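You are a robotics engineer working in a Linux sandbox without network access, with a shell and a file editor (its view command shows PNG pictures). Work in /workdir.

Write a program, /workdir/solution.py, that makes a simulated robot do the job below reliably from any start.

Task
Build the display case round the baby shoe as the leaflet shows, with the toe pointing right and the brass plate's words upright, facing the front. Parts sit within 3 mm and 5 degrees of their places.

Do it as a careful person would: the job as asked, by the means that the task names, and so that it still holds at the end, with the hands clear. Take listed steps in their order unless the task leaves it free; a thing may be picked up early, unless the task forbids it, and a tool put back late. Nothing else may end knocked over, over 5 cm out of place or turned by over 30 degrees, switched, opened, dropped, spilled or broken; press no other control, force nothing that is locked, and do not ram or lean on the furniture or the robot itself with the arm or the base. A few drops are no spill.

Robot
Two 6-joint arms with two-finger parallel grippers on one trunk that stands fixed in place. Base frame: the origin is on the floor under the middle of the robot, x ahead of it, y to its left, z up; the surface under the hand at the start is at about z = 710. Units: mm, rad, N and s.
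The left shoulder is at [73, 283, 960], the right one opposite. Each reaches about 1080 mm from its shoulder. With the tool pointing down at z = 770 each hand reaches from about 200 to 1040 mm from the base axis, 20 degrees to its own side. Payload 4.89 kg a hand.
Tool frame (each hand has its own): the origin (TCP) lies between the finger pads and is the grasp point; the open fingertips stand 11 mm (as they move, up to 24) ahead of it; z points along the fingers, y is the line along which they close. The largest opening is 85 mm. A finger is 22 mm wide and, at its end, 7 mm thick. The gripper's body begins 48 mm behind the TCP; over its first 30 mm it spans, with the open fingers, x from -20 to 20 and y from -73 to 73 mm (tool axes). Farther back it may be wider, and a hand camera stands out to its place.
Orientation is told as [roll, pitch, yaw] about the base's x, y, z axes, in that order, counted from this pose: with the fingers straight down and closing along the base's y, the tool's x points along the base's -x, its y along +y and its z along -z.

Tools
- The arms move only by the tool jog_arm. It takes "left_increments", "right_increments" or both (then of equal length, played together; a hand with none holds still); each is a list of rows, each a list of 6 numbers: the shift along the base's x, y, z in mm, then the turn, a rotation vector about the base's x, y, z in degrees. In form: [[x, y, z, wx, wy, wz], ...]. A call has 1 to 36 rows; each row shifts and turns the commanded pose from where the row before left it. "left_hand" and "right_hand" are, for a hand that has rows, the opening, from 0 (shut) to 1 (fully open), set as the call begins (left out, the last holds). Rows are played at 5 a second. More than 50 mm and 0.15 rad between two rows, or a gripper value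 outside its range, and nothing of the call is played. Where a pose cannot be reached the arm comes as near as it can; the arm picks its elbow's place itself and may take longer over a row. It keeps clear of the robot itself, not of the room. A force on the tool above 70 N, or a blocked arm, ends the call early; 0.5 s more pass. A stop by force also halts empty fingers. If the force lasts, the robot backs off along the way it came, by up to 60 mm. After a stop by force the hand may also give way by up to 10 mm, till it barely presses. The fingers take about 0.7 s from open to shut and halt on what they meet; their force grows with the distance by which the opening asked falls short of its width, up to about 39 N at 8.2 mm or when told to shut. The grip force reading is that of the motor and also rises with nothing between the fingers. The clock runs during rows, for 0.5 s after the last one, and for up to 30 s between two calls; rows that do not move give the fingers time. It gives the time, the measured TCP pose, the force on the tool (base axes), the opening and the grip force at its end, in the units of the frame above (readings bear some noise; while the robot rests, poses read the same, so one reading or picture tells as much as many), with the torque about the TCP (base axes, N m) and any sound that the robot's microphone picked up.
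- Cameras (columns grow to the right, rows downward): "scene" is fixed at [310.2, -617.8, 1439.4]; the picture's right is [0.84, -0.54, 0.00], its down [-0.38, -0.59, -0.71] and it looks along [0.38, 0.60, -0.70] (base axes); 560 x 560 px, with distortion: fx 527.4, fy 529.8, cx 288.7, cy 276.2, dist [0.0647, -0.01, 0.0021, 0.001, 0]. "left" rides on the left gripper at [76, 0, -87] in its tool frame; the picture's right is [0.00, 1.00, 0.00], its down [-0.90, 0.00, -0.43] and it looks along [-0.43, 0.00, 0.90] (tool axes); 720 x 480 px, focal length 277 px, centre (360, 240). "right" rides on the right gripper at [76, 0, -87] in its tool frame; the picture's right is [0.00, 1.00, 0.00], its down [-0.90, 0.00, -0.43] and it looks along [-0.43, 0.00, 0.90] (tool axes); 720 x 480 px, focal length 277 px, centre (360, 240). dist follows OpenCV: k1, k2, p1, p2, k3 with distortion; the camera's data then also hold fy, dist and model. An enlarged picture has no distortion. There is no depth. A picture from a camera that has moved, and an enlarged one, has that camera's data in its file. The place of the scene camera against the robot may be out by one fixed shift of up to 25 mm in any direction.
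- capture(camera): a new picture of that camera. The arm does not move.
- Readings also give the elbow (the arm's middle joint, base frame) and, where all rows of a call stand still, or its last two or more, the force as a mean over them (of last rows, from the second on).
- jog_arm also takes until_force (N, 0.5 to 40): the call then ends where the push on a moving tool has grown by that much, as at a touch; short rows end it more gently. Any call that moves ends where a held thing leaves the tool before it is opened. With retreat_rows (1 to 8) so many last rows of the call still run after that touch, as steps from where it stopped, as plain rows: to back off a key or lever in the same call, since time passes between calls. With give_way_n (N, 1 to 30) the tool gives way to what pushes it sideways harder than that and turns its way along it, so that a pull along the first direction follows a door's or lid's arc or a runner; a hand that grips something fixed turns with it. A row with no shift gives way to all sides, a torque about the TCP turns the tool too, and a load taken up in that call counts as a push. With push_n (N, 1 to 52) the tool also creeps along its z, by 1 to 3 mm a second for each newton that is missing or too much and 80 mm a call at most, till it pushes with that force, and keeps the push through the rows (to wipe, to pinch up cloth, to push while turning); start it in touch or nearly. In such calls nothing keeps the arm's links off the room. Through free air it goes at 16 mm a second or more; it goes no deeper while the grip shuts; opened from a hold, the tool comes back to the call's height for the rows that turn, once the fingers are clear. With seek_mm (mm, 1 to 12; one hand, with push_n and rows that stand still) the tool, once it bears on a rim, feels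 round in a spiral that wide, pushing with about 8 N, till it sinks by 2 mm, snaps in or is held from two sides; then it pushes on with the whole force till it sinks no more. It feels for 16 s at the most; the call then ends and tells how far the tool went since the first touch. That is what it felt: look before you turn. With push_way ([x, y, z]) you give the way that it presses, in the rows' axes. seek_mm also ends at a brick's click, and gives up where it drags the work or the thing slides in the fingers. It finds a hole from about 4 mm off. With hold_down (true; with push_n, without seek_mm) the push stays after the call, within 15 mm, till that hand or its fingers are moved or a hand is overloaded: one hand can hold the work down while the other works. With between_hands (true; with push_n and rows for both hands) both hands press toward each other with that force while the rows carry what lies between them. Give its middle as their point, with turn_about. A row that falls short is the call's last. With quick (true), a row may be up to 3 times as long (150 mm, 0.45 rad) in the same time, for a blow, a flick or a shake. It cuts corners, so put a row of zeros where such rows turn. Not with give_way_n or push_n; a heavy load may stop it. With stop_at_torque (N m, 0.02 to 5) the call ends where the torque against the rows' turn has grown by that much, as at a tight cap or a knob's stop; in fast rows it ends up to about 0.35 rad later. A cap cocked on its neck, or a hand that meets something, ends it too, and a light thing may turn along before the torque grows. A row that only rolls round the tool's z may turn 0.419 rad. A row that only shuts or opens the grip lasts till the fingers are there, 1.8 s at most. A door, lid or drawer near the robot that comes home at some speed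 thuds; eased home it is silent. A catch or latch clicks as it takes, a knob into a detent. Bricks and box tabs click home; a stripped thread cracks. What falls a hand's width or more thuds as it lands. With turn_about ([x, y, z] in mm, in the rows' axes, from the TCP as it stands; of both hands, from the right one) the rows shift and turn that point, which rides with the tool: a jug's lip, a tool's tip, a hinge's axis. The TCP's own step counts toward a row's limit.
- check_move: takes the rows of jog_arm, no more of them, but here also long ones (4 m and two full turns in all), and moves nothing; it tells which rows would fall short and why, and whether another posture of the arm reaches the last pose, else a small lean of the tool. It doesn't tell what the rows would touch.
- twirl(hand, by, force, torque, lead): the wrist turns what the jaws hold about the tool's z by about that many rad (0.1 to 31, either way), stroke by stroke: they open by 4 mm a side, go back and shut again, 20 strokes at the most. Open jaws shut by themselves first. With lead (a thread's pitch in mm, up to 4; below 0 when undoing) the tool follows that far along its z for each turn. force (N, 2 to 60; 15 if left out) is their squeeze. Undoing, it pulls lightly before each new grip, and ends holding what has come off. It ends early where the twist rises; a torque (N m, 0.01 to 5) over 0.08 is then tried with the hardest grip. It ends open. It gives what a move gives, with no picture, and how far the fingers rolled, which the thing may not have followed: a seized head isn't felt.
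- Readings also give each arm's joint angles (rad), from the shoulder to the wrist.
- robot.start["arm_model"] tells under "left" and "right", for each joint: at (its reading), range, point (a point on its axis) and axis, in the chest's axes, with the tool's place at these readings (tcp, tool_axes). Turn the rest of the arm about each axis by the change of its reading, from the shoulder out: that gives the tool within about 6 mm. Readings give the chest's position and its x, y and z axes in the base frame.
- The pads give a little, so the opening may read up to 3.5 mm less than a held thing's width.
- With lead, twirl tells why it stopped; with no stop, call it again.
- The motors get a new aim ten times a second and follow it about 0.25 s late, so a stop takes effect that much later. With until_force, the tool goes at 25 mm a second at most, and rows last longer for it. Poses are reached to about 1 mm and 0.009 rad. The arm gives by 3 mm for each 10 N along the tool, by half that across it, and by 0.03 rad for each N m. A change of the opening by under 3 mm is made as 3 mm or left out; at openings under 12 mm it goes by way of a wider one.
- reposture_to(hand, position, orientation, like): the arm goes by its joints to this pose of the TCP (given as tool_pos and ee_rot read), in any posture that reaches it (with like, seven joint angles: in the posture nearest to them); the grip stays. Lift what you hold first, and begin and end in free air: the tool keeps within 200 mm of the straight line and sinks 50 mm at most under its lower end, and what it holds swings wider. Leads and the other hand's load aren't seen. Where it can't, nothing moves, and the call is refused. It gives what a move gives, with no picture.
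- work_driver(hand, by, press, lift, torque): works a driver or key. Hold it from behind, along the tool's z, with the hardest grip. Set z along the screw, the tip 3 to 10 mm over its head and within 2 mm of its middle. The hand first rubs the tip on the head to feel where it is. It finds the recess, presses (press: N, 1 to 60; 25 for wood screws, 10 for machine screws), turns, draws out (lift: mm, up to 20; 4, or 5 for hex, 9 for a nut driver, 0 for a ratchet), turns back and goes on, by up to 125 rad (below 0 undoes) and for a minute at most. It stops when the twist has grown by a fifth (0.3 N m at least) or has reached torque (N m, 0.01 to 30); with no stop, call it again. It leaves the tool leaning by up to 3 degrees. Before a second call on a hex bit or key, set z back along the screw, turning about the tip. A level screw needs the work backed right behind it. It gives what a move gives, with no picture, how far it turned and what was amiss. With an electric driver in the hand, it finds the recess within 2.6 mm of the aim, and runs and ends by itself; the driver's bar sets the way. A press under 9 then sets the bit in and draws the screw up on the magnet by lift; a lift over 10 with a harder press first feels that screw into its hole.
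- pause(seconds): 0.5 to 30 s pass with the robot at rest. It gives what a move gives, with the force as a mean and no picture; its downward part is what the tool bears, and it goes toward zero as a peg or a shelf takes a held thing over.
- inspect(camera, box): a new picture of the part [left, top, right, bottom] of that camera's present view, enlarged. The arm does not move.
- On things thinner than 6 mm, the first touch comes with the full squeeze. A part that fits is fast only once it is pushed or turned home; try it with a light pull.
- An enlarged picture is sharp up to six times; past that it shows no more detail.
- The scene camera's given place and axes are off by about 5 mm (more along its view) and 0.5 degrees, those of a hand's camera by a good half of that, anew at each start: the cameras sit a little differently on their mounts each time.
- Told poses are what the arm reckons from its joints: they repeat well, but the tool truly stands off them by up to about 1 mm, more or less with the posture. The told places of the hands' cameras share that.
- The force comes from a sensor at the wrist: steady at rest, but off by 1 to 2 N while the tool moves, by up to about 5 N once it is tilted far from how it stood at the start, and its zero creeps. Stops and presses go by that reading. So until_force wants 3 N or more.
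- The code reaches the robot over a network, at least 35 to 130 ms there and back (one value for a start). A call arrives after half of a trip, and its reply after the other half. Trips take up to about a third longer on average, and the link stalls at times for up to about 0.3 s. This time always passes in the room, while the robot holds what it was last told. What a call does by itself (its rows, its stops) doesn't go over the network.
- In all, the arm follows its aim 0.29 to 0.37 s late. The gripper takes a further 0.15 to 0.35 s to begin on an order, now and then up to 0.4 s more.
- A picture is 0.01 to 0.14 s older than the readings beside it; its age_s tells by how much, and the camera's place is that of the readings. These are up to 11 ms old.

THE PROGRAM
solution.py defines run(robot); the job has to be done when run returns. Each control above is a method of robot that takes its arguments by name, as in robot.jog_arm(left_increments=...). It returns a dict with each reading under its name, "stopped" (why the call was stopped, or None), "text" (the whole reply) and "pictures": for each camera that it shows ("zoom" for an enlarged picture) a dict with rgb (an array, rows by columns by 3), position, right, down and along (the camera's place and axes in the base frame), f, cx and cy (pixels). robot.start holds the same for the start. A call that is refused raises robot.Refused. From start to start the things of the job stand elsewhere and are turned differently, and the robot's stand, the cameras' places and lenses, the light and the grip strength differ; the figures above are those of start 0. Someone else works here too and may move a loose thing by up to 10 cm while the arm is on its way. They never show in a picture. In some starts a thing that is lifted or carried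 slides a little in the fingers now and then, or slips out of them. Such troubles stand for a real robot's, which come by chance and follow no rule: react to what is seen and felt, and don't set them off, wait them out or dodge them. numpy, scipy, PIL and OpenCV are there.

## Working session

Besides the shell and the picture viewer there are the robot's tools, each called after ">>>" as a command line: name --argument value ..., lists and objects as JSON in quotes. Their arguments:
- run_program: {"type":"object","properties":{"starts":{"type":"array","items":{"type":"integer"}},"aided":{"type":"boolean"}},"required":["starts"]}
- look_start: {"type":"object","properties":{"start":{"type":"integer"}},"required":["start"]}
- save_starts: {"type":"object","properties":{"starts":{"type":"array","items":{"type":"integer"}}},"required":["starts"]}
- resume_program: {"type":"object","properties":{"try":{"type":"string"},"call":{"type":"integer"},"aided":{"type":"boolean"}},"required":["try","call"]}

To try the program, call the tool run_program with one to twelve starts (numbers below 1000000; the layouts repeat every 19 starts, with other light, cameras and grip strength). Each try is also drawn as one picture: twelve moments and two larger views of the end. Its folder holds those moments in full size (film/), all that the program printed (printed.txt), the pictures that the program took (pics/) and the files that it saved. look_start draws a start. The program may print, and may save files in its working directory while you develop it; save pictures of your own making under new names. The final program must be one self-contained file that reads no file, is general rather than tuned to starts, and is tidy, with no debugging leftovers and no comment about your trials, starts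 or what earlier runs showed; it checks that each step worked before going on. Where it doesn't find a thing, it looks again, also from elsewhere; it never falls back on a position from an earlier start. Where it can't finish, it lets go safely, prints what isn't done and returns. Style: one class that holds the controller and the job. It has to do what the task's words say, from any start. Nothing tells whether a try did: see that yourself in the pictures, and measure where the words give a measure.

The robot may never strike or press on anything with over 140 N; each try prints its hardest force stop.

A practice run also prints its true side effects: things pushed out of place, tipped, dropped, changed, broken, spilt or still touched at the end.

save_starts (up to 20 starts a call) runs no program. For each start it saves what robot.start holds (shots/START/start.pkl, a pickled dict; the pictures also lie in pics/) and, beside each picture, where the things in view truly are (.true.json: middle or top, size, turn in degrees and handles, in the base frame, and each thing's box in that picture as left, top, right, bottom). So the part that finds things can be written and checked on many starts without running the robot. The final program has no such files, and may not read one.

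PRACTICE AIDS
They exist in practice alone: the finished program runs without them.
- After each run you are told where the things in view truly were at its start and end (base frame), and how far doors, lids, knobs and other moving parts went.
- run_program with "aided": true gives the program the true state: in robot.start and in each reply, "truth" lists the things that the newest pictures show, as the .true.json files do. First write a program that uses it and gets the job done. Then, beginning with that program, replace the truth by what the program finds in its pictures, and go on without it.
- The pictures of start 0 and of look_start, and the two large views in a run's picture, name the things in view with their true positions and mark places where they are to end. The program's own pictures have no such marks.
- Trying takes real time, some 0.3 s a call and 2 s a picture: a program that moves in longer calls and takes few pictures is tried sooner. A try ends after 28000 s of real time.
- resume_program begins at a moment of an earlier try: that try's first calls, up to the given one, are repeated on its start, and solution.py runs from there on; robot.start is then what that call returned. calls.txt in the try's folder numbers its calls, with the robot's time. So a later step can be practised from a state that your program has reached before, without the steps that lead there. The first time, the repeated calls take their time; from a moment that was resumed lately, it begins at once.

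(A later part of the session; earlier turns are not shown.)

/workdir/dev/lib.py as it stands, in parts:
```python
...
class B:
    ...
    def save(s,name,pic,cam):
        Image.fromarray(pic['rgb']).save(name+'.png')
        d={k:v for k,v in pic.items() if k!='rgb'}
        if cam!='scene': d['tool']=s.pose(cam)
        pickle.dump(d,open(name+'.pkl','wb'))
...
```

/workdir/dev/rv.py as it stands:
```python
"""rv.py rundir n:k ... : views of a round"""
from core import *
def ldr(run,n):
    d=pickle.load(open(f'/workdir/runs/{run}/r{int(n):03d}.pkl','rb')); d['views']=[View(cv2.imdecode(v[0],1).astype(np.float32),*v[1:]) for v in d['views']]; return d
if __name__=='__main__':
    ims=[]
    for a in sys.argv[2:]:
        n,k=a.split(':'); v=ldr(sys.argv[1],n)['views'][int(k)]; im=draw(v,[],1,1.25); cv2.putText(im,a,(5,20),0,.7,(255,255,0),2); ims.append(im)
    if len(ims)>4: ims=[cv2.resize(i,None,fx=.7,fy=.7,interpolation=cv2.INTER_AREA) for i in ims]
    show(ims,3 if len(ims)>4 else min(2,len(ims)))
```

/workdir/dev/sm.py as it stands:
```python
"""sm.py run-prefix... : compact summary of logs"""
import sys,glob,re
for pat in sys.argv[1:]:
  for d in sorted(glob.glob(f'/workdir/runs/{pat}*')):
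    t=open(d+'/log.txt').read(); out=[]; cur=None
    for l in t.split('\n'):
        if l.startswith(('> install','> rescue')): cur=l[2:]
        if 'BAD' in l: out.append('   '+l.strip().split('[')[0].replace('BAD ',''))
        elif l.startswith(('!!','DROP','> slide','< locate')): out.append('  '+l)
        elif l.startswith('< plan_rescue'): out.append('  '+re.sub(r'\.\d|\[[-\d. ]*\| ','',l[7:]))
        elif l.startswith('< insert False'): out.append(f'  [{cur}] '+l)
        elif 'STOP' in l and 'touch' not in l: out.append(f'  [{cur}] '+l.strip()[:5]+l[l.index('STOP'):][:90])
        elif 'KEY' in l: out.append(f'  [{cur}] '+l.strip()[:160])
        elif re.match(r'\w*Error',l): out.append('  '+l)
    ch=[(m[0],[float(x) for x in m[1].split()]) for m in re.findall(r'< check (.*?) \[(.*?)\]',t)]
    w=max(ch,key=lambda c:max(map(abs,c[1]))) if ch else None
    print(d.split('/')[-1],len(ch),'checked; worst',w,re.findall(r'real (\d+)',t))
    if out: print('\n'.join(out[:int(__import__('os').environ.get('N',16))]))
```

>>> run_program --starts '[250,251,252,253,254,255,256,257,258,259,260,267]' --aided true

```text
start 250: the program ran to its end; ended at 1081 s after 605 calls; force stops 0; side effects: none; picture: runs/033_start250/film.png
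truly, at the start (base frame, mm): stone plinth middle [828.0, -59.0, 727.0], turned -92.0 degrees; felt pad middle [703.0, 191.0, 727.0], turned -92.0 degrees; baby shoe middle [701.0, -241.0, 743.0], turned -161.0 degrees; corner post middle [778.0, 313.0, 768.0], turned -92.0 degrees; corner post middle [776.0, 254.0, 768.0], turned -92.0 degrees; corner post middle [773.0, 194.0, 768.0], turned -92.0 degrees; corner post middle [771.0, 134.0, 768.0], turned -92.0 degrees; back panel middle [940.0, 237.0, 767.0], turned -92.0 degrees; long pane middle [890.0, 239.0, 767.0], turned -92.0 degrees; short pane middle [842.0, 281.0, 767.0], turned -92.0 degrees; short pane middle [837.0, 161.0, 767.0], turned -92.0 degrees; case lid middle [855.0, -336.0, 741.0], turned -94.0 degrees; brass plate middle [656.0, -393.0, 734.0], turned -94.0 degrees; pane board middle [815.0, 222.0, 722.0], turned -92.0 degrees; case lid board middle [775.0, -331.0, 722.0], turned -94.0 degrees; left desk drawer middle [758.0, 274.0, 615.0], slid to 0.0 (shut 0.0, open 260.0)
truly, at the end (base frame, mm): stone plinth middle [797.0, -57.0, 727.0], turned -92.0 degrees; felt pad middle [804.0, -57.0, 743.0], turned -92.0 degrees; baby shoe middle [806.0, -56.0, 777.0], turned -93.0 degrees; corner post middle [759.0, 33.0, 784.0], turned -93.0 degrees; corner post middle [751.0, -143.0, 784.0], turned -92.0 degrees; corner post middle [859.0, 28.0, 784.0], turned -92.0 degrees; corner post middle [851.0, -147.0, 784.0], turned -92.0 degrees; back panel middle [855.0, -59.0, 783.0], turned -92.0 degrees; long pane middle [755.0, -55.0, 783.0], turned -92.0 degrees; short pane middle [809.0, 30.0, 783.0], turned -3.0 degrees; short pane middle [802.0, -145.0, 783.0], turned -2.0 degrees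; case lid middle [806.0, -57.0, 845.0], turned -92.0 degrees; brass plate middle [728.0, -53.0, 750.0], turned -92.0 degrees
truly, parts that move: left desk drawer slides from 0 (shut) to 260 (open) mm: 0 at the start, 0 to 0 on the way, 0 at the end; right desk drawer slides from 0 (shut) to 260 (open) mm: 0 at the start, 0 to 0 on the way, 0 at the end

start 251: the program ran to its end; ended at 880 s after 478 calls; force stops 0; side effects: none; picture: runs/033_start251/film.png
truly, at the start (base frame, mm): stone plinth middle [756.0, -40.0, 727.0], turned -88.0 degrees; felt pad middle [601.0, 213.0, 727.0], turned -88.0 degrees; baby shoe middle [635.0, -277.0, 743.0], turned -2.0 degrees; corner post middle [668.0, 340.0, 768.0], turned -88.0 degrees; corner post middle [669.0, 280.0, 768.0], turned -88.0 degrees; corner post middle [671.0, 220.0, 768.0], turned -88.0 degrees; corner post middle [673.0, 160.0, 768.0], turned -88.0 degrees; back panel middle [835.0, 275.0, 767.0], turned -88.0 degrees; long pane middle [785.0, 273.0, 767.0], turned -88.0 degrees; short pane middle [734.0, 312.0, 767.0], turned -88.0 degrees; short pane middle [737.0, 192.0, 767.0], turned -88.0 degrees; case lid middle [789.0, -294.0, 741.0], turned -83.0 degrees; brass plate middle [604.0, -388.0, 734.0], turned -83.0 degrees; pane board middle [710.0, 251.0, 722.0], turned -88.0 degrees; black tin lid middle [779.0, 455.0, 727.0], turned -61.0 degrees; case lid board middle [710.0, -304.0, 722.0], turned -83.0 degrees
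truly, at the end (base frame, mm): stone plinth middle [756.0, -40.0, 727.0], turned -88.0 degrees; felt pad middle [764.0, -40.0, 743.0], turned -88.0 degrees; baby shoe middle [666.0, -224.0, 743.0], turned -29.0 degrees; corner post middle [668.0, 340.0, 768.0], turned -88.0 degrees; corner post middle [669.0, 280.0, 768.0], turned -88.0 degrees; corner post middle [671.0, 220.0, 768.0], turned -88.0 degrees; corner post middle [673.0, 160.0, 768.0], turned -88.0 degrees; back panel middle [835.0, 275.0, 767.0], turned -88.0 degrees; long pane middle [785.0, 273.0, 767.0], turned -88.0 degrees; short pane middle [734.0, 312.0, 767.0], turned -88.0 degrees; short pane middle [737.0, 192.0, 767.0], turned -88.0 degrees; case lid middle [792.0, -294.0, 741.0], turned -85.0 degrees; brass plate middle [685.0, -43.0, 750.0], turned -88.0 degrees
truly, parts that move: right desk drawer slides from 0 (shut) to 260 (open) mm: 0 at the start, 0 to 0 on the way, 0 at the end; left desk drawer slides from 0 (shut) to 260 (open) mm: 0 at the start, 0 to 0 on the way, 0 at the end
Not fitted: baby shoe, back right post, back left post, front right post, front left post, long pane, back panel, right pane, left pane, lid. Last trouble: the baby shoe lies where no grip can take it.

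start 252: the program ran to its end; ended at 886 s after 498 calls; force stops 0; side effects: none; picture: runs/033_start252/film.png
truly, at the start (base frame, mm): stone plinth middle [817.0, -20.0, 727.0], turned -85.0 degrees; felt pad middle [668.0, 240.0, 727.0], turned -92.0 degrees; baby shoe middle [705.0, -254.0, 743.0], turned -66.0 degrees; corner post middle [742.0, 363.0, 768.0], turned -92.0 degrees; corner post middle [740.0, 303.0, 768.0], turned -92.0 degrees; corner post middle [738.0, 243.0, 768.0], turned -92.0 degrees; corner post middle [736.0, 183.0, 768.0], turned -92.0 degrees; back panel middle [905.0, 287.0, 767.0], turned -92.0 degrees; long pane middle [855.0, 289.0, 767.0], turned -92.0 degrees; short pane middle [806.0, 331.0, 767.0], turned -92.0 degrees; short pane middle [802.0, 211.0, 767.0], turned -92.0 degrees; case lid middle [834.0, -291.0, 741.0], turned -90.0 degrees; brass plate middle [639.0, -361.0, 734.0], turned -90.0 degrees; pane board middle [779.0, 271.0, 722.0], turned -92.0 degrees; black tin lid middle [888.0, 465.0, 727.0], turned -94.0 degrees; black polish tin middle [888.0, 465.0, 719.0], turned -94.0 degrees
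truly, at the end (base frame, mm): stone plinth middle [806.0, -21.0, 727.0], turned -85.0 degrees; felt pad middle [814.0, -20.0, 743.0], turned -85.0 degrees; baby shoe middle [814.0, -20.0, 777.0], turned -86.0 degrees; corner post middle [757.0, 63.0, 784.0], turned -85.0 degrees; corner post middle [771.0, -112.0, 784.0], turned -85.0 degrees; corner post middle [857.0, 72.0, 784.0], turned -85.0 degrees; corner post middle [870.0, -104.0, 784.0], turned -85.0 degrees; back panel middle [863.0, -16.0, 783.0], turned -86.0 degrees; long pane middle [764.0, -25.0, 783.0], turned -85.0 degrees; short pane middle [807.0, 68.0, 783.0], turned 5.0 degrees; short pane middle [821.0, -108.0, 783.0], turned 5.0 degrees; case lid middle [814.0, -21.0, 845.0], turned -86.0 degrees; brass plate middle [736.0, -26.0, 750.0], turned -85.0 degrees
truly, parts that move: right desk drawer slides from 0 (shut) to 260 (open) mm: 0 at the start, 0 to 0 on the way, 0 at the end; left desk drawer slides from 0 (shut) to 260 (open) mm: 0 at the start, 0 to 0 on the way, 0 at the end

start 253: the program ran to its end; ended at 885 s after 479 calls; force stops 0; side effects: none; picture: runs/033_start253/film.png
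truly, at the start (base frame, mm): stone plinth middle [735.0, -106.0, 727.0], turned -89.0 degrees; felt pad middle [597.0, 138.0, 727.0], turned -89.0 degrees; baby shoe middle [653.0, -327.0, 743.0], turned -50.0 degrees; corner post middle [665.0, 264.0, 768.0], turned -89.0 degrees; corner post middle [666.0, 204.0, 768.0], turned -89.0 degrees; corner post middle [667.0, 144.0, 768.0], turned -89.0 degrees; corner post middle [668.0, 84.0, 768.0], turned -89.0 degrees; back panel middle [831.0, 196.0, 767.0], turned -89.0 degrees; long pane middle [781.0, 195.0, 767.0], turned -89.0 degrees; short pane middle [731.0, 234.0, 767.0], turned -89.0 degrees; short pane middle [732.0, 114.0, 767.0], turned -89.0 degrees; case lid middle [789.0, -392.0, 741.0], turned -89.0 degrees; brass plate middle [596.0, -465.0, 734.0], turned -89.0 degrees; pane board middle [707.0, 174.0, 722.0], turned -89.0 degrees; case lid board middle [709.0, -393.0, 722.0], turned -89.0 degrees; black tin lid middle [792.0, 362.0, 727.0], turned -92.0 degrees
truly, at the end (base frame, mm): stone plinth middle [735.0, -106.0, 727.0], turned -89.0 degrees; felt pad middle [744.0, -106.0, 743.0], turned -89.0 degrees; baby shoe middle [743.0, -106.0, 777.0], turned -90.0 degrees; corner post middle [692.0, -18.0, 784.0], turned -89.0 degrees; corner post middle [694.0, -194.0, 784.0], turned -89.0 degrees; corner post middle [792.0, -17.0, 784.0], turned -90.0 degrees; corner post middle [794.0, -193.0, 784.0], turned -90.0 degrees; back panel middle [792.0, -105.0, 783.0], turned -89.0 degrees; long pane middle [693.0, -107.0, 783.0], turned -89.0 degrees; short pane middle [742.0, -18.0, 783.0], turned 1.0 degrees; short pane middle [744.0, -193.0, 783.0], turned 1.0 degrees; case lid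 middle [744.0, -106.0, 845.0], turned -89.0 degrees; brass plate middle [665.0, -106.0, 750.0], turned -89.0 degrees; bar of soap middle [751.0, 511.0, 734.0], turned -82.0 degrees; case lid board middle [709.0, -393.0, 722.0], turned -89.0 degrees; soap dish middle [751.0, 511.0, 722.0], turned -82.0 degrees
truly, parts that move: right desk drawer slides from 0 (shut) to 260 (open) mm: 0 at the start, 0 to 0 on the way, 0 at the end; left desk drawer slides from 0 (shut) to 260 (open) mm: 0 at the start, 0 to 0 on the way, 0 at the end

start 254: the program ran to its end; ended at 885 s after 485 calls; force stops 0; side effects: none; picture: runs/033_start254/film.png
truly, at the start (base frame, mm): stone plinth middle [826.0, 116.0, 727.0], turned -91.0 degrees; felt pad middle [639.0, 359.0, 727.0], turned -84.0 degrees; baby shoe middle [735.0, -113.0, 743.0], turned 121.0 degrees; corner post middle [696.0, 491.0, 768.0], turned -84.0 degrees; corner post middle [702.0, 431.0, 768.0], turned -84.0 degrees; corner post middle [708.0, 371.0, 768.0], turned -84.0 degrees; corner post middle [714.0, 312.0, 768.0], turned -84.0 degrees; back panel middle [867.0, 437.0, 767.0], turned -84.0 degrees; long pane middle [817.0, 432.0, 767.0], turned -84.0 degrees; short pane middle [764.0, 467.0, 767.0], turned -84.0 degrees; short pane middle [776.0, 348.0, 767.0], turned -84.0 degrees; case lid middle [879.0, -144.0, 741.0], turned -84.0 degrees; brass plate middle [692.0, -233.0, 734.0], turned -84.0 degrees; pane board middle [745.0, 405.0, 722.0], turned -84.0 degrees; case lid board middle [800.0, -152.0, 722.0], turned -84.0 degrees; left desk drawer middle [682.0, 449.0, 615.0], slid to 0.0 (shut 0.0, open 260.0)
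truly, at the end (base frame, mm): stone plinth middle [755.0, 126.0, 727.0], turned -91.0 degrees; felt pad middle [762.0, 125.0, 743.0], turned -91.0 degrees; baby shoe middle [763.0, 125.0, 777.0], turned -91.0 degrees; corner post middle [714.0, 215.0, 784.0], turned -91.0 degrees; corner post middle [712.0, 38.0, 784.0], turned -91.0 degrees; corner post middle [814.0, 212.0, 784.0], turned -91.0 degrees; corner post middle [812.0, 37.0, 784.0], turned -91.0 degrees; back panel middle [813.0, 125.0, 783.0], turned -91.0 degrees; long pane middle [714.0, 127.0, 783.0], turned -91.0 degrees; short pane middle [765.0, 214.0, 783.0], turned -1.0 degrees; short pane middle [762.0, 37.0, 783.0], turned -1.0 degrees; case lid middle [763.0, 125.0, 845.0], turned -91.0 degrees; brass plate middle [685.0, 128.0, 750.0], turned -91.0 degrees
truly, parts that move: left desk drawer slides from 0 (shut) to 260 (open) mm: 0 at the start, 0 to 0 on the way, 0 at the end; right desk drawer slides from 0 (shut) to 260 (open) mm: 0 at the start, 0 to 0 on the way, 0 at the end

start 255: the program ran to its end; ended at 1955 s after 912 calls; force stops 0; side effects: none; picture: runs/033_start255/film.png
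truly, at the start (base frame, mm): stone plinth middle [820.0, -233.0, 727.0], turned -108.0 degrees; felt pad middle [690.0, 46.0, 727.0], turned -97.0 degrees; baby shoe middle [663.0, -397.0, 743.0], turned 166.0 degrees; corner post middle [774.0, 162.0, 768.0], turned -97.0 degrees; corner post middle [767.0, 102.0, 768.0], turned -97.0 degrees; corner post middle [760.0, 43.0, 768.0], turned -97.0 degrees; corner post middle [753.0, -17.0, 768.0], turned -97.0 degrees; back panel middle [930.0, 73.0, 767.0], turned -97.0 degrees; long pane middle [880.0, 79.0, 767.0], turned -97.0 degrees; short pane middle [835.0, 124.0, 767.0], turned -97.0 degrees; short pane middle [821.0, 5.0, 767.0], turned -97.0 degrees; case lid middle [817.0, -498.0, 741.0], turned -97.0 degrees; brass plate middle [615.0, -545.0, 734.0], turned -97.0 degrees; case lid board middle [738.0, -488.0, 722.0], turned -97.0 degrees; right desk drawer middle [693.0, -372.0, 615.0], slid to 0.0 (shut 0.0, open 260.0)
truly, at the end (base frame, mm): stone plinth middle [696.0, -189.0, 727.0], turned -107.0 degrees; felt pad middle [703.0, -191.0, 743.0], turned -107.0 degrees; baby shoe middle [704.0, -191.0, 777.0], turned -108.0 degrees; corner post middle [673.0, 83.0, 768.0], turned -127.0 degrees; corner post middle [630.0, -260.0, 784.0], turned -107.0 degrees; corner post middle [668.0, 28.0, 768.0], turned -157.0 degrees; corner post middle [724.0, -293.0, 784.0], turned -107.0 degrees; back panel middle [749.0, -209.0, 789.0], turned -106.0 degrees; long pane middle [906.0, 76.0, 767.0], turned -97.0 degrees; short pane middle [857.0, 81.0, 767.0], turned -97.0 degrees; short pane middle [794.0, 8.0, 767.0], turned -97.0 degrees; case lid middle [817.0, -498.0, 741.0], turned -97.0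 degrees; brass plate middle [630.0, -167.0, 750.0], turned -108.0 degrees; case lid board middle [737.0, -488.0, 722.0], turned -97.0 degrees; right desk drawer middle [693.0, -372.0, 615.0], slid to 0.0 (shut 0.0, open 260.0)
truly, parts that move: right desk drawer slides from 0 (shut) to 260 (open) mm: 0 at the start, 0 to 0 on the way, 0 at the end; left desk drawer slides from 0 (shut) to 260 (open) mm: 0 at the start, 0 to 0 on the way, 0 at the end
ne 1853, in f
    if _t0[-1]-_t0[0]>CAP: raise TimeoutError('dev cap')
                           ^^^^^^^^^^^^^^^^^^^^^^^^^^^^^
TimeoutError: dev cap

start 256: the program ran to its end; ended at 925 s after 482 calls; force stops 0; side effects: none; picture: runs/033_start256/film.png
truly, at the start (base frame, mm): stone plinth middle [874.0, 16.0, 727.0], turned -86.0 degrees; felt pad middle [714.0, 280.0, 727.0], turned -88.0 degrees; baby shoe middle [748.0, -194.0, 743.0], turned 39.0 degrees; corner post middle [781.0, 407.0, 768.0], turned -88.0 degrees; corner post middle [782.0, 347.0, 768.0], turned -88.0 degrees; corner post middle [784.0, 287.0, 768.0], turned -88.0 degrees; corner post middle [786.0, 227.0, 768.0], turned -88.0 degrees; back panel middle [948.0, 342.0, 767.0], turned -88.0 degrees; long pane middle [898.0, 340.0, 767.0], turned -88.0 degrees; short pane middle [847.0, 379.0, 767.0], turned -88.0 degrees; short pane middle [850.0, 259.0, 767.0], turned -88.0 degrees; case lid middle [915.0, -248.0, 741.0], turned -85.0 degrees; brass plate middle [727.0, -335.0, 734.0], turned -85.0 degrees; pane board middle [823.0, 318.0, 722.0], turned -88.0 degrees; black tin lid middle [895.0, 515.0, 727.0], turned -87.0 degrees; black polish tin middle [895.0, 515.0, 719.0], turned -87.0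 degrees
truly, at the end (base frame, mm): stone plinth middle [823.0, 18.0, 727.0], turned -86.0 degrees; felt pad middle [830.0, 19.0, 743.0], turned -86.0 degrees; baby shoe middle [831.0, 17.0, 777.0], turned -86.0 degrees; corner post middle [775.0, 103.0, 784.0], turned -86.0 degrees; corner post middle [787.0, -73.0, 784.0], turned -86.0 degrees; corner post middle [875.0, 109.0, 784.0], turned -86.0 degrees; corner post middle [887.0, -66.0, 784.0], turned -86.0 degrees; back panel middle [881.0, 22.0, 783.0], turned -86.0 degrees; long pane middle [781.0, 15.0, 783.0], turned -86.0 degrees; short pane middle [825.0, 106.0, 783.0], turned 4.0 degrees; short pane middle [837.0, -70.0, 783.0], turned 4.0 degrees; case lid middle [831.0, 18.0, 846.0], turned -86.0 degrees; brass plate middle [753.0, 13.0, 750.0], turned -86.0 degrees
truly, parts that move: right desk drawer slides from 0 (shut) to 260 (open) mm: 0 at the start, 0 to 0 on the way, 0 at the end; left desk drawer slides from 0 (shut) to 260 (open) mm: 0 at the start, 0 to 0 on the way, 0 at the end

start 257: the program ran to its end; ended at 924 s after 505 calls; force stops 0; side effects: none; picture: runs/033_start257/film.png
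truly, at the start (base frame, mm): stone plinth middle [777.0, -108.0, 727.0], turned -95.0 degrees; felt pad middle [639.0, 169.0, 727.0], turned -96.0 degrees; baby shoe middle [622.0, -269.0, 743.0], turned -88.0 degrees; corner post middle [721.0, 286.0, 768.0], turned -96.0 degrees; corner post middle [715.0, 226.0, 768.0], turned -96.0 degrees; corner post middle [709.0, 167.0, 768.0], turned -96.0 degrees; corner post middle [703.0, 107.0, 768.0], turned -96.0 degrees; back panel middle [878.0, 200.0, 767.0], turned -96.0 degrees; long pane middle [828.0, 205.0, 767.0], turned -96.0 degrees; short pane middle [782.0, 250.0, 767.0], turned -96.0 degrees; short pane middle [770.0, 130.0, 767.0], turned -96.0 degrees; case lid middle [775.0, -373.0, 741.0], turned -96.0 degrees; brass plate middle [573.0, -423.0, 734.0], turned -96.0 degrees; pane board middle [752.0, 192.0, 722.0], turned -96.0 degrees; case lid board middle [695.0, -365.0, 722.0], turned -96.0 degrees; black tin lid middle [855.0, 375.0, 727.0], turned -97.0 degrees
truly, at the end (base frame, mm): stone plinth middle [757.0, -105.0, 727.0], turned -95.0 degrees; felt pad middle [765.0, -105.0, 743.0], turned -95.0 degrees; baby shoe middle [767.0, -106.0, 777.0], turned -95.0 degrees; corner post middle [723.0, -14.0, 784.0], turned -95.0 degrees; corner post middle [708.0, -189.0, 784.0], turned -95.0 degrees; corner post middle [823.0, -22.0, 784.0], turned -95.0 degrees; corner post middle [808.0, -198.0, 784.0], turned -95.0 degrees; back panel middle [815.0, -110.0, 783.0], turned -95.0 degrees; long pane middle [716.0, -101.0, 783.0], turned -95.0 degrees; short pane middle [773.0, -18.0, 783.0], turned -5.0 degrees; short pane middle [758.0, -193.0, 783.0], turned -5.0 degrees; case lid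 middle [766.0, -106.0, 846.0], turned -95.0 degrees; brass plate middle [688.0, -99.0, 750.0], turned -95.0 degrees; case lid board middle [695.0, -365.0, 722.0], turned -96.0 degrees
truly, parts that move: right desk drawer slides from 0 (shut) to 260 (open) mm: 0 at the start, 0 to 0 on the way, 0 at the end; left desk drawer slides from 0 (shut) to 260 (open) mm: 0 at the start, 0 to 0 on the way, 0 at the end

start 258: the program ran to its end; ended at 1376 s after 755 calls; force stops 0; side effects: none; picture: runs/033_start258/film.png
truly, at the start (base frame, mm): stone plinth middle [783.0, 3.0, 727.0], turned -93.0 degrees; felt pad middle [662.0, 255.0, 727.0], turned -93.0 degrees; baby shoe middle [680.0, -196.0, 743.0], turned -65.0 degrees; corner post middle [738.0, 376.0, 768.0], turned -93.0 degrees; corner post middle [735.0, 316.0, 768.0], turned -93.0 degrees; corner post middle [732.0, 257.0, 768.0], turned -93.0 degrees; corner post middle [729.0, 197.0, 768.0], turned -93.0 degrees; back panel middle [899.0, 298.0, 767.0], turned -93.0 degrees; long pane middle [849.0, 300.0, 767.0], turned -93.0 degrees; short pane middle [801.0, 343.0, 767.0], turned -93.0 degrees; short pane middle [795.0, 223.0, 767.0], turned -93.0 degrees; case lid middle [810.0, -268.0, 741.0], turned -88.0 degrees; brass plate middle [617.0, -344.0, 734.0], turned -88.0 degrees; pane board middle [773.0, 284.0, 722.0], turned -93.0 degrees; black tin lid middle [862.0, 480.0, 727.0], turned -92.0 degrees; black polish tin middle [862.0, 480.0, 719.0], turned -92.0 degrees
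truly, at the end (base frame, mm): stone plinth middle [783.0, 3.0, 727.0], turned -93.0 degrees; felt pad middle [791.0, 3.0, 743.0], turned -93.0 degrees; baby shoe middle [792.0, 4.0, 777.0], turned -94.0 degrees; corner post middle [746.0, 93.0, 784.0], turned -94.0 degrees; corner post middle [737.0, -83.0, 784.0], turned -93.0 degrees; corner post middle [846.0, 89.0, 784.0], turned -93.0 degrees; corner post middle [837.0, -88.0, 784.0], turned 177.0 degrees; back panel middle [841.0, 0.0, 783.0], turned -93.0 degrees; long pane middle [741.0, 5.0, 783.0], turned -93.0 degrees; short pane middle [797.0, 91.0, 783.0], turned -3.0 degrees; short pane middle [787.0, -86.0, 783.0], turned -3.0 degrees; case lid middle [791.0, 3.0, 845.0], turned -93.0 degrees; brass plate middle [714.0, 7.0, 750.0], turned -93.0 degrees
truly, parts that move: right desk drawer slides from 0 (shut) to 260 (open) mm: 0 at the start, 0 to 0 on the way, 0 at the end; left desk drawer slides from 0 (shut) to 260 (open) mm: 0 at the start, 0 to 0 on the way, 0 at the end

start 259: the program ran to its end; ended at 1903 s after 948 calls; force stops 0; side effects: none; picture: runs/033_start259/film.png
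truly, at the start (base frame, mm): stone plinth middle [891.0, -45.0, 727.0], turned -94.0 degrees; felt pad middle [775.0, 209.0, 727.0], turned -94.0 degrees; baby shoe middle [775.0, -228.0, 743.0], turned -21.0 degrees; corner post middle [853.0, 329.0, 768.0], turned -94.0 degrees; corner post middle [849.0, 269.0, 768.0], turned -94.0 degrees; corner post middle [845.0, 209.0, 768.0], turned -94.0 degrees; corner post middle [840.0, 149.0, 768.0], turned -94.0 degrees; back panel middle [1013.0, 247.0, 767.0], turned -94.0 degrees; long pane middle [963.0, 251.0, 767.0], turned -94.0 degrees; short pane middle [916.0, 294.0, 767.0], turned -94.0 degrees; short pane middle [907.0, 174.0, 767.0], turned -94.0 degrees; case lid middle [917.0, -309.0, 741.0], turned -92.0 degrees; brass plate middle [720.0, -374.0, 734.0], turned -92.0 degrees; case lid board middle [837.0, -307.0, 722.0], turned -92.0 degrees; pane board middle [887.0, 236.0, 722.0], turned -94.0 degrees; right desk drawer middle [796.0, -208.0, 615.0], slid to 0.0 (shut 0.0, open 260.0)
truly, at the end (base frame, mm): stone plinth middle [809.0, -34.0, 727.0], turned -94.0 degrees; felt pad middle [818.0, -35.0, 743.0], turned -94.0 degrees; baby shoe middle [819.0, -35.0, 777.0], turned -93.0 degrees; corner post middle [775.0, 57.0, 784.0], turned -94.0 degrees; corner post middle [761.0, -118.0, 784.0], turned -94.0 degrees; corner post middle [874.0, 49.0, 784.0], turned -94.0 degrees; corner post middle [861.0, -126.0, 784.0], turned -96.0 degrees; back panel middle [867.0, -39.0, 783.0], turned -94.0 degrees; long pane middle [768.0, -31.0, 783.0], turned -94.0 degrees; short pane middle [825.0, 52.0, 783.0], turned -4.0 degrees; short pane middle [811.0, -122.0, 783.0], turned -4.0 degrees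; case lid middle [818.0, -35.0, 845.0], turned -94.0 degrees; brass plate middle [739.0, -29.0, 750.0], turned -95.0 degrees
truly, parts that move: right desk drawer slides from 0 (shut) to 260 (open) mm: 0 at the start, 0 to 0 on the way, 0 at the end; left desk drawer slides from 0 (shut) to 260 (open) mm: 0 at the start, 0 to 0 on the way, 0 at the end

start 260: the program ran to its end; ended at 958 s after 517 calls; force stops 0; side effects: none; picture: runs/033_start260/film.png
truly, at the start (base frame, mm): stone plinth middle [832.0, -152.0, 727.0], turned -92.0 degrees; felt pad middle [706.0, 98.0, 727.0], turned -92.0 degrees; baby shoe middle [718.0, -377.0, 743.0], turned 115.0 degrees; corner post middle [781.0, 220.0, 768.0], turned -92.0 degrees; corner post middle [779.0, 160.0, 768.0], turned -92.0 degrees; corner post middle [777.0, 100.0, 768.0], turned -92.0 degrees; corner post middle [774.0, 40.0, 768.0], turned -92.0 degrees; back panel middle [943.0, 144.0, 767.0], turned -92.0 degrees; long pane middle [893.0, 146.0, 767.0], turned -92.0 degrees; short pane middle [845.0, 188.0, 767.0], turned -92.0 degrees; short pane middle [840.0, 68.0, 767.0], turned -92.0 degrees; case lid middle [859.0, -422.0, 741.0], turned -90.0 degrees; brass plate middle [664.0, -492.0, 734.0], turned -90.0 degrees; pane board middle [818.0, 129.0, 722.0], turned -92.0 degrees; case lid board middle [779.0, -422.0, 722.0], turned -90.0 degrees; black tin lid middle [888.0, 324.0, 727.0], turned -117.0 degrees
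truly, at the end (base frame, mm): stone plinth middle [711.0, -146.0, 727.0], turned -93.0 degrees; felt pad middle [719.0, -146.0, 743.0], turned 87.0 degrees; baby shoe middle [719.0, -146.0, 777.0], turned -93.0 degrees; corner post middle [673.0, -56.0, 784.0], turned -93.0 degrees; corner post middle [664.0, -232.0, 784.0], turned -93.0 degrees; corner post middle [773.0, -60.0, 784.0], turned -93.0 degrees; corner post middle [764.0, -237.0, 784.0], turned -93.0 degrees; back panel middle [768.0, -149.0, 783.0], turned -93.0 degrees; long pane middle [668.0, -144.0, 783.0], turned -93.0 degrees; short pane middle [723.0, -58.0, 783.0], turned -3.0 degrees; short pane middle [715.0, -234.0, 783.0], turned -3.0 degrees; case lid middle [719.0, -146.0, 846.0], turned -93.0 degrees; brass plate middle [641.0, -142.0, 750.0], turned -92.0 degrees
truly, parts that move: right desk drawer slides from 0 (shut) to 260 (open) mm: 0 at the start, 0 to 0 on the way, 0 at the end; left desk drawer slides from 0 (shut) to 260 (open) mm: 0 at the start, 0 to 0 on the way, 0 at the end

start 267: the program ran to its end; ended at 817 s after 447 calls; force stops 0; side effects: none; picture: runs/033_start267/film.png
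truly, at the start (base frame, mm): stone plinth middle [906.0, 45.0, 727.0], turned -94.0 degrees; felt pad middle [717.0, 284.0, 727.0], turned -84.0 degrees; baby shoe middle [789.0, -157.0, 743.0], turned 26.0 degrees; corner post middle [774.0, 416.0, 768.0], turned -84.0 degrees; corner post middle [780.0, 356.0, 768.0], turned -84.0 degrees; corner post middle [786.0, 297.0, 768.0], turned -84.0 degrees; corner post middle [793.0, 237.0, 768.0], turned -84.0 degrees; back panel middle [945.0, 364.0, 767.0], turned -84.0 degrees; long pane middle [896.0, 359.0, 767.0], turned -84.0 degrees; short pane middle [842.0, 393.0, 767.0], turned -84.0 degrees; short pane middle [854.0, 274.0, 767.0], turned -84.0 degrees; case lid middle [940.0, -225.0, 741.0], turned -85.0 degrees; brass plate middle [752.0, -311.0, 734.0], turned -85.0 degrees; pane board middle [823.0, 331.0, 722.0], turned -84.0 degrees; case lid board middle [861.0, -232.0, 722.0], turned -85.0 degrees; black tin lid middle [890.0, 535.0, 727.0], turned -71.0 degrees
truly, at the end (base frame, mm): stone plinth middle [804.0, 54.0, 727.0], turned -94.0 degrees; felt pad middle [751.0, 181.0, 738.0], turned 4.0 degrees; baby shoe middle [789.0, -157.0, 743.0], turned 26.0 degrees; corner post middle [774.0, 416.0, 768.0], turned -84.0 degrees; corner post middle [780.0, 356.0, 768.0], turned -84.0 degrees; corner post middle [786.0, 297.0, 768.0], turned -84.0 degrees; corner post middle [724.0, 264.0, 768.0], turned -114.0 degrees; back panel middle [945.0, 364.0, 767.0], turned -84.0 degrees; long pane middle [896.0, 359.0, 767.0], turned -84.0 degrees; short pane middle [842.0, 393.0, 767.0], turned -84.0 degrees; short pane middle [854.0, 274.0, 767.0], turned -84.0 degrees; case lid middle [941.0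, -225.0, 741.0], turned -85.0 degrees; brass plate middle [735.0, 59.0, 750.0], turned -94.0 degrees
truly, parts that move: right desk drawer slides from 0 (shut) to 260 (open) mm: 0 at the start, 0 to 0 on the way, 0 at the end; left desk drawer slides from 0 (shut) to 260 (open) mm: 0 at the start, 0 to 0 on the way, 0 at the end
Not fitted: felt pad, baby shoe, back right post, back left post, front right post, front left post, long pane, back panel, right pane, left pane, lid. Last trouble: the felt pad lies where no grip can take it.
```

```bash
cd /workdir/dev; N=45 python sm.py 033_start251 033_start255 033_start267 | cut -c1-150
```

```text
033_start251 2 checked; worst ('brass plate', [0.09, 0.23, -1.05, -0.02, 0.0, 0.12]) ['1737']
  [install felt pad c49] c59 tSTOP None
  [install felt pad c49] KEY left hand out of reach, approached as far as the arm can row 25 (row 25: joint 3 at its end (1 is at the shoulder); short
  DROP felt pad u 0.77 [636.8 20.4 821.4 | y91.0 t66.3]
  [install felt pad c49] c61 tSTOP None
  [install felt pad c49] KEY left hand out of reach, approached as far as the arm can row 1 (row 1: joint 3 at its end (1 is at the shoulder); short b
  [install felt pad c49] c62 tSTOP None
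  [install felt pad c49] KEY left hand out of reach, approached as far as the arm can row 2 (row 2: joint 3 at its end (1 is at the shoulder); short b
  !! c63 the way of the felt pad was cut short
  < locate True [635.4 32.7 727.1 | y-82.1 t15.3] fitted=False
  [install baby shoe c167] c177 STOP row 8 (right hand): the held thing left the tool
  !! c177 the way of the baby shoe was cut short
  < locate True [665.3 -224.5 717.6 | y61.2 t0.2] fitted=False
  rescue NONE
  rescue NONE
  !! c232 the baby shoe lies where no grip can take it
  < locate True [665.4 -224.4 717.4 | y61.1 t0.2] fitted=False
  rescue NONE
  rescue NONE
  !! c281 the baby shoe lies where no grip can take it
  < locate True [665.3 -224.4 717.6 | y61.1 t0.1] fitted=False
  rescue NONE
  rescue NONE
  !! c330 the baby shoe lies where no grip can take it
  < locate True [665.3 -224.4 717.3 | y61.1 t0.2] fitted=False
  rescue NONE
  rescue NONE
  !! c379 the baby shoe lies where no grip can take it
  < locate True [665.4 -224.4 717.4 | y61.1 t0.2] fitted=False
  rescue NONE
  rescue NONE
  !! c428 the baby shoe lies where no grip can take it
  < locate True [665.3 -224.3 717.5 | y61.2 t0.1] fitted=False
  rescue NONE
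  rescue NONE
  !! c477 the baby shoe lies where no grip can take it
033_start255 8 checked; worst ('felt pad', [-1.4, 0.79, 0.7, 0.0, -0.09, 0.09]) ['4202']
  [install felt pad c61] c72 tSTOP None
  [install felt pad c61] KEY left hand out of reach, approached as far as the arm can row 21 (row 21: joint 3 at its end (1 is at the shoulder); short
  DROP felt pad u 0.55 [666.6 -92.1 821.4 | y89.8 t32.3]
  [install felt pad c61] c74 tSTOP None
  [install felt pad c61] KEY left hand out of reach, approached as far as the arm can row 1 (row 1: joint 3 at its end (1 is at the shoulder); short b
  [install felt pad c61] c75 tSTOP None
  [install felt pad c61] KEY left hand out of reach, approached as far as the arm can row 1 (row 1: joint 3 at its end (1 is at the shoulder); short b
  !! c76 the way of the felt pad was cut short
  < locate True [648.4 -69.8 733.5 | y-81.0 t20.2] fitted=False
  [install baby shoe c182] c190 STOP row 4 (right hand): the held thing left the tool
  [install long pane c315] c325 STOP row 11 (left hand): the held thing left the tool
  !! c325 the way of the long pane was cut short
  < locate True [843.8 37.6 718.8 | y172.3 t14.1] fitted=False
  rescue NONE
  rescue NONE
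  > slide_board left c376
  rescue NONE
  rescue NONE
  rescue NONE
  rescue NONE
  rescue left cost 3 rank 2 skew 0 hand y-98 t15] -> y-96 t14] part y-6 t0]
  < locate True [856.1 79.8 717.9 | y173.3 t0.1] fitted=False
  !! c476 the place of the long pane is not in order
  < locate True [905.1 75.1 718.3 | y173.5 t0.2] fitted=False
   #144 back left post s=0.40 n=201 p=0.55 
   #146 front left post s=0.28 n=276 p=0.72 
   #147 back panel s=0.36 n=202 p=0.72 
  < locate True [682.2 -92.3 734.9 | y162.6 t6.4] fitted=False
  < locate True [776.9 -121.5 735.1 | y-107.4 t6.6] fitted=False
  < locate True [750.7 -205.8 734.0 | y162.8 t6.8] fitted=False
  rescue NONE
  rescue NONE
  rescue right cost 1 rank 1 skew 0 hand y72 t6] -> y23 t0] part y23 t0]
  < locate True [667.3 27.6 718.0 | y23.7 t0.1] fitted=False
  rescue NONE
  rescue NONE
  !! c728 the back left post lies where no grip can take it
  < locate True [681.8 -92.2 734.2 | y162.8 t0.1] fitted=False
   #169 back right post s=0.39 n=240 p=0.58 
  < locate True [724.4 -289.3 734.8 | y-108.0 t2.9] fitted=True
  !! c831 the back left post does not come to rest in the fingers
  < locate True [671.9 83.1 717.9 | y143.3 t0.2] fitted=False
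  !! c912 dev cap
  TimeoutError: dev cap
033_start267 1 checked; worst ('brass plate', [0.51, -0.2, -0.91, -0.03, -0.0, -0.33]) ['1661']
  [install felt pad c60] c70 tSTOP None
  [install felt pad c60] KEY left hand out of reach, approached as far as the arm can row 26 (row 26: joint 3 at its end (1 is at the shoulder); short
  DROP felt pad u 0.57 [746.5 154.6 824.1 | y90.1 t73.5]
  [install felt pad c60] c72 tSTOP None
  [install felt pad c60] KEY left hand out of reach, approached as far as the arm can row 1 (row 1: joint 3 at its end (1 is at the shoulder); short b
  [install felt pad c60] c73 tSTOP None
  [install felt pad c60] KEY left hand out of reach, approached as far as the arm can row 1 (row 1: the arm would meet the robot's body; short by 18.0
  !! c74 the way of the felt pad was cut short
  < locate True [751.7 175.5 733.2 | y96.1 t39.8] fitted=False
  rescue NONE
  rescue NONE
  rescue NONE
  rescue NONE
  rescue left cost 1 rank 1 skew 0 hand y5 t0] -> y-24 t0] part y-24 t0]
  < locate True [724.9 264.2 719.7 | y155.5 t0.0] fitted=False
  rescue NONE
  rescue NONE
  !! c201 the felt pad lies where no grip can take it
  < locate True [751.6 175.3 733.0 | y96.0 t40.2] fitted=False
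  rescue NONE
  rescue NONE
  !! c250 the felt pad lies where no grip can take it
  < locate True [751.5 175.2 733.1 | y96.1 t40.2] fitted=False
  rescue NONE
  rescue NONE
  !! c299 the felt pad lies where no grip can take it
  < locate True [751.5 175.2 733.0 | y-83.9 t40.1] fitted=False
  rescue NONE
  rescue NONE
  !! c348 the felt pad lies where no grip can take it
  < locate True [751.6 175.2 733.0 | y-84.0 t40.2] fitted=False
  rescue NONE
  rescue NONE
  !! c397 the felt pad lies where no grip can take it
  < locate True [751.7 175.3 733.1 | y96.0 t40.2] fitted=False
  rescue NONE
  rescue NONE
  !! c446 the felt pad lies where no grip can take it
```

```bash
cd /workdir/dev; N=40 python sm.py 033_start250 033_start258 033_start259 | grep -v "KEY\|STOP None" | cut -c1-150; grep -n "round #" ../runs/033_start251/log.txt | head -4; grep -n "round #" ../runs/033_start267/log.txt | head -2; grep -n "round #" ../runs/033_start255/log.txt | head -6; cat t_plan.py
```

```text
033_start250 12 checked; worst ('right pane', [0.53, -1.8, 0.23, 0.03, -0.15, 0.49]) ['2516']
  DROP felt pad u 0.50 [729.2 69.0 820.1 | y90.8 t57.4]
  !! c76 the way of the felt pad was cut short
  < locate True [730.1 80.2 728.1 | y100.5 t21.5] fitted=False
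  [install back left post c245] < insert False [-0.06 -0.1   7.91]
   #145 plinth s=0.60 n=159 p=0.93 
  !! c511 the plinth is not where it should be
   #146 plinth s=0.15 n=1112 p=0.97 
   #147 plinth s=0.18 n=1059 p=0.98 
   #148 plinth s=0.16 n=1066 p=0.97 
   #149 plinth s=0.16 n=1097 p=0.97 
   #150 plinth s=0.25 n=1077 p=0.96 
   #151 plinth s=0.24 n=1094 p=0.92 
   #152 plinth s=0.24 n=1103 p=0.95 
   #153 plinth s=0.24 n=1088 p=0.96 
   #154 plinth s=0.58 n=516 p=0.66 
  < locate True [854.4 -337.0 722.1 | y15.7 t0.1] fitted=False
033_start258 13 checked; worst ('felt pad', [-1.16, 0.27, 0.9, -0.11, -0.13, -0.22]) ['3071']
  [install felt pad c49] c59 tSTOP row 6 (left hand): the held thing left the tool
  DROP felt pad u 0.52 [664.9 233.7 833.9 | y11.4 t0.3]
  !! c63 the way of the felt pad was cut short
  < locate True [661.4 246.4 716.4 | y-179.7 t0.7] fitted=False
  !! c212 the place of the back right post is not in order
  < locate True [656.7 -230.7 718.3 | y151.6 t0.1] fitted=False
   #87 baby shoe s=0.16 n=162 p=0.00 
  < locate True [737.2 -130.6 728.0 | y-60.2 t14.4] fitted=False
  [install baby shoe c298] c308 STOP row 7 (right hand): the held thing left the tool
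  !! c308 the way of the baby shoe was cut short
  [install baby shoe c298] c309 STOP row 2 (right hand): the held thing left the tool
  < locate True [746.0 -111.4 737.9 | y-9.3 t21.4] fitted=False
  [install back panel c525] c535 STOP row 5 (left hand): the held thing left the tool
  !! c535 the way of the back panel was cut short
  < locate True [898.5 296.1 718.3 | y-3.1 t0.0] fitted=False
  [install right pane c622] < insert False [ 0.01 -0.39 98.66]
033_start259 12 checked; worst ('right pane', [0.91, 1.42, -0.05, -0.02, -0.08, 0.09]) ['3941']
  DROP felt pad u 0.86 [782.7 -13.7 824.5 | y89.6 t20.7]
  !! c76 the way of the felt pad was cut short
  < locate True [787.0 -9.9 740.0 | y-96.8 t1.9] fitted=False
  [install baby shoe c176] c185 STOP row 7 (right hand): the held thing left the tool
  !! c185 the way of the baby shoe was cut short
  < locate True [765.4 -257.7 717.8 | y118.4 t0.5] fitted=False
  [install back right post c276] c287 STOP row 6 (left hand): the held thing left the tool
  !! c287 the way of the back right post was cut short
  < locate True [839.9 127.5 726.0 | y176.1 t70.4] fitted=False
  rescue left cost 2 rank 1 skew 0 hand y-94 t25] -> y-31 t45] part y-31 t0]
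  [rescue back right post c340] c349 STOP row 5 (left hand): the held thing left the tool
  !! c349 the way of the back right post was cut short
  < locate True [841.3 120.5 719.3 | y85.2 t60.7] fitted=False
  rescue left cost 2 rank 1 skew 0 hand y-92 t15] -> y-31 t45] part y-31 t0]
  < locate True [764.8 -260.7 717.8 | y-121.2 t0.1] fitted=False
  [install front right post c501] c511 STOP row 10 (left hand): the held thing left the tool
  !! c511 the way of the front right post was cut short
  < locate True [826.8 165.7 726.7 | y-127.6 t89.9] fitted=False
  rescue left cost 2 rank 1 skew 0 hand y-37 t15] -> y-109 t14] part y91 t90]
  < locate True [792.7 236.3 726.3 | y-7.9 t90.0] fitted=False
  rescue left cost 3 rank 1 skew 0 hand y-109 t45] -> y-31 t45] part y-31 t0]
  < locate True [762.7 -259.7 717.8 | y147.7 t0.1] fitted=False
  > slide_board left c711
  > slide_board left c761
  > slide_board left c936
59:  round #30 6 views c76
67:  round #31 6 views c89
164:  round #62 6 views c196
170:  round #63 6 views c209
69:  round #33 6 views c87
79:  round #34 6 views c100
69:  round #33 6 views c90
80:  round #34 6 views c104
312:  round #96 5 views c341
319:  round #97 5 views c352
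423:  round #125 5 views c449
436:  round #126 5 views c460
from core import *
import glob,time
exec(''.join(open(f).read() for f in sorted(glob.glob('/workdir/src/[4-9]*.py'))))
class R: pass
def setup(i):
    r=R(); r.start=pickle.load(open(f'/workdir/shots/{i%19}/start.pkl','rb')); b=CaseBuilder(r); T=truths(i)
    b.plinth.pose=T['stone plinth'][0]@frame([8,0,24]); b.boards['left'].pose=T['pane board'][0]@frame([0,0,8]); b.boards['right'].pose=T['case lid'][0]@frame([-80,0,-5])
    for p in b.parts:
        if p.home is not None: p.pose=b.boards[p.home[0]].pose@frame(p.home[1])
    b.shoe.pose=T['baby shoe'][0]
    for t in b.things: t.lost=False
    return b
def direct(b,p,l): return b.plan(p,b.takings(p,p.pose,p.kind.grips,l),[b.plinth.pose@p.place],l)
if __name__=='__main__':
  for i in range(19):
    b=setup(i); t=time.time()
    d=b.shortfall(b.plinth,[(p,b.plinth.pose@p.place) for p in b.parts]); out=[d,b.shortfall(b.boards['left'],[(p,p.pose) for p in b.parts])]
    b.plinth.pose=b.plinth.pose@frame((-d-5*(d>0),0,0))
    for p in b.parts:
        pl=direct(b,p,1.5); tag=''
        if pl is None: pl=direct(b,p,-1); tag='!'
        if pl is None: out.append('NONE')
        else: out.append(f"{tag}{pl.hand[0]}{yaw_of(pl.start@pl.grip.pose):.0f}/{yaw_of(pl.end@pl.grip.pose):.0f}/{pl.grip.rank}")
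        p.pose=b.plinth.pose@p.place
    print(i,*out,'%.1fs'%(time.time()-t))
```

```bash
cd /workdir/dev; python rv.py 033_start251 63:2 63:0; cp a.png b.png; python rv.py 033_start267 34:3 34:1; cp a.png c.png; python rv.py 033_start255 97:2 97:0; python - <<'E'
from PIL import Image
ims=[Image.open(f) for f in ('b.png','c.png','a.png')]
M=Image.new('RGB',(1440,1440))
for k,i in enumerate(ims): M.paste(i,(0,480*k))
M.resize((1100,1100),Image.LANCZOS).save('a.png')
E
```

```text
(no output)
```

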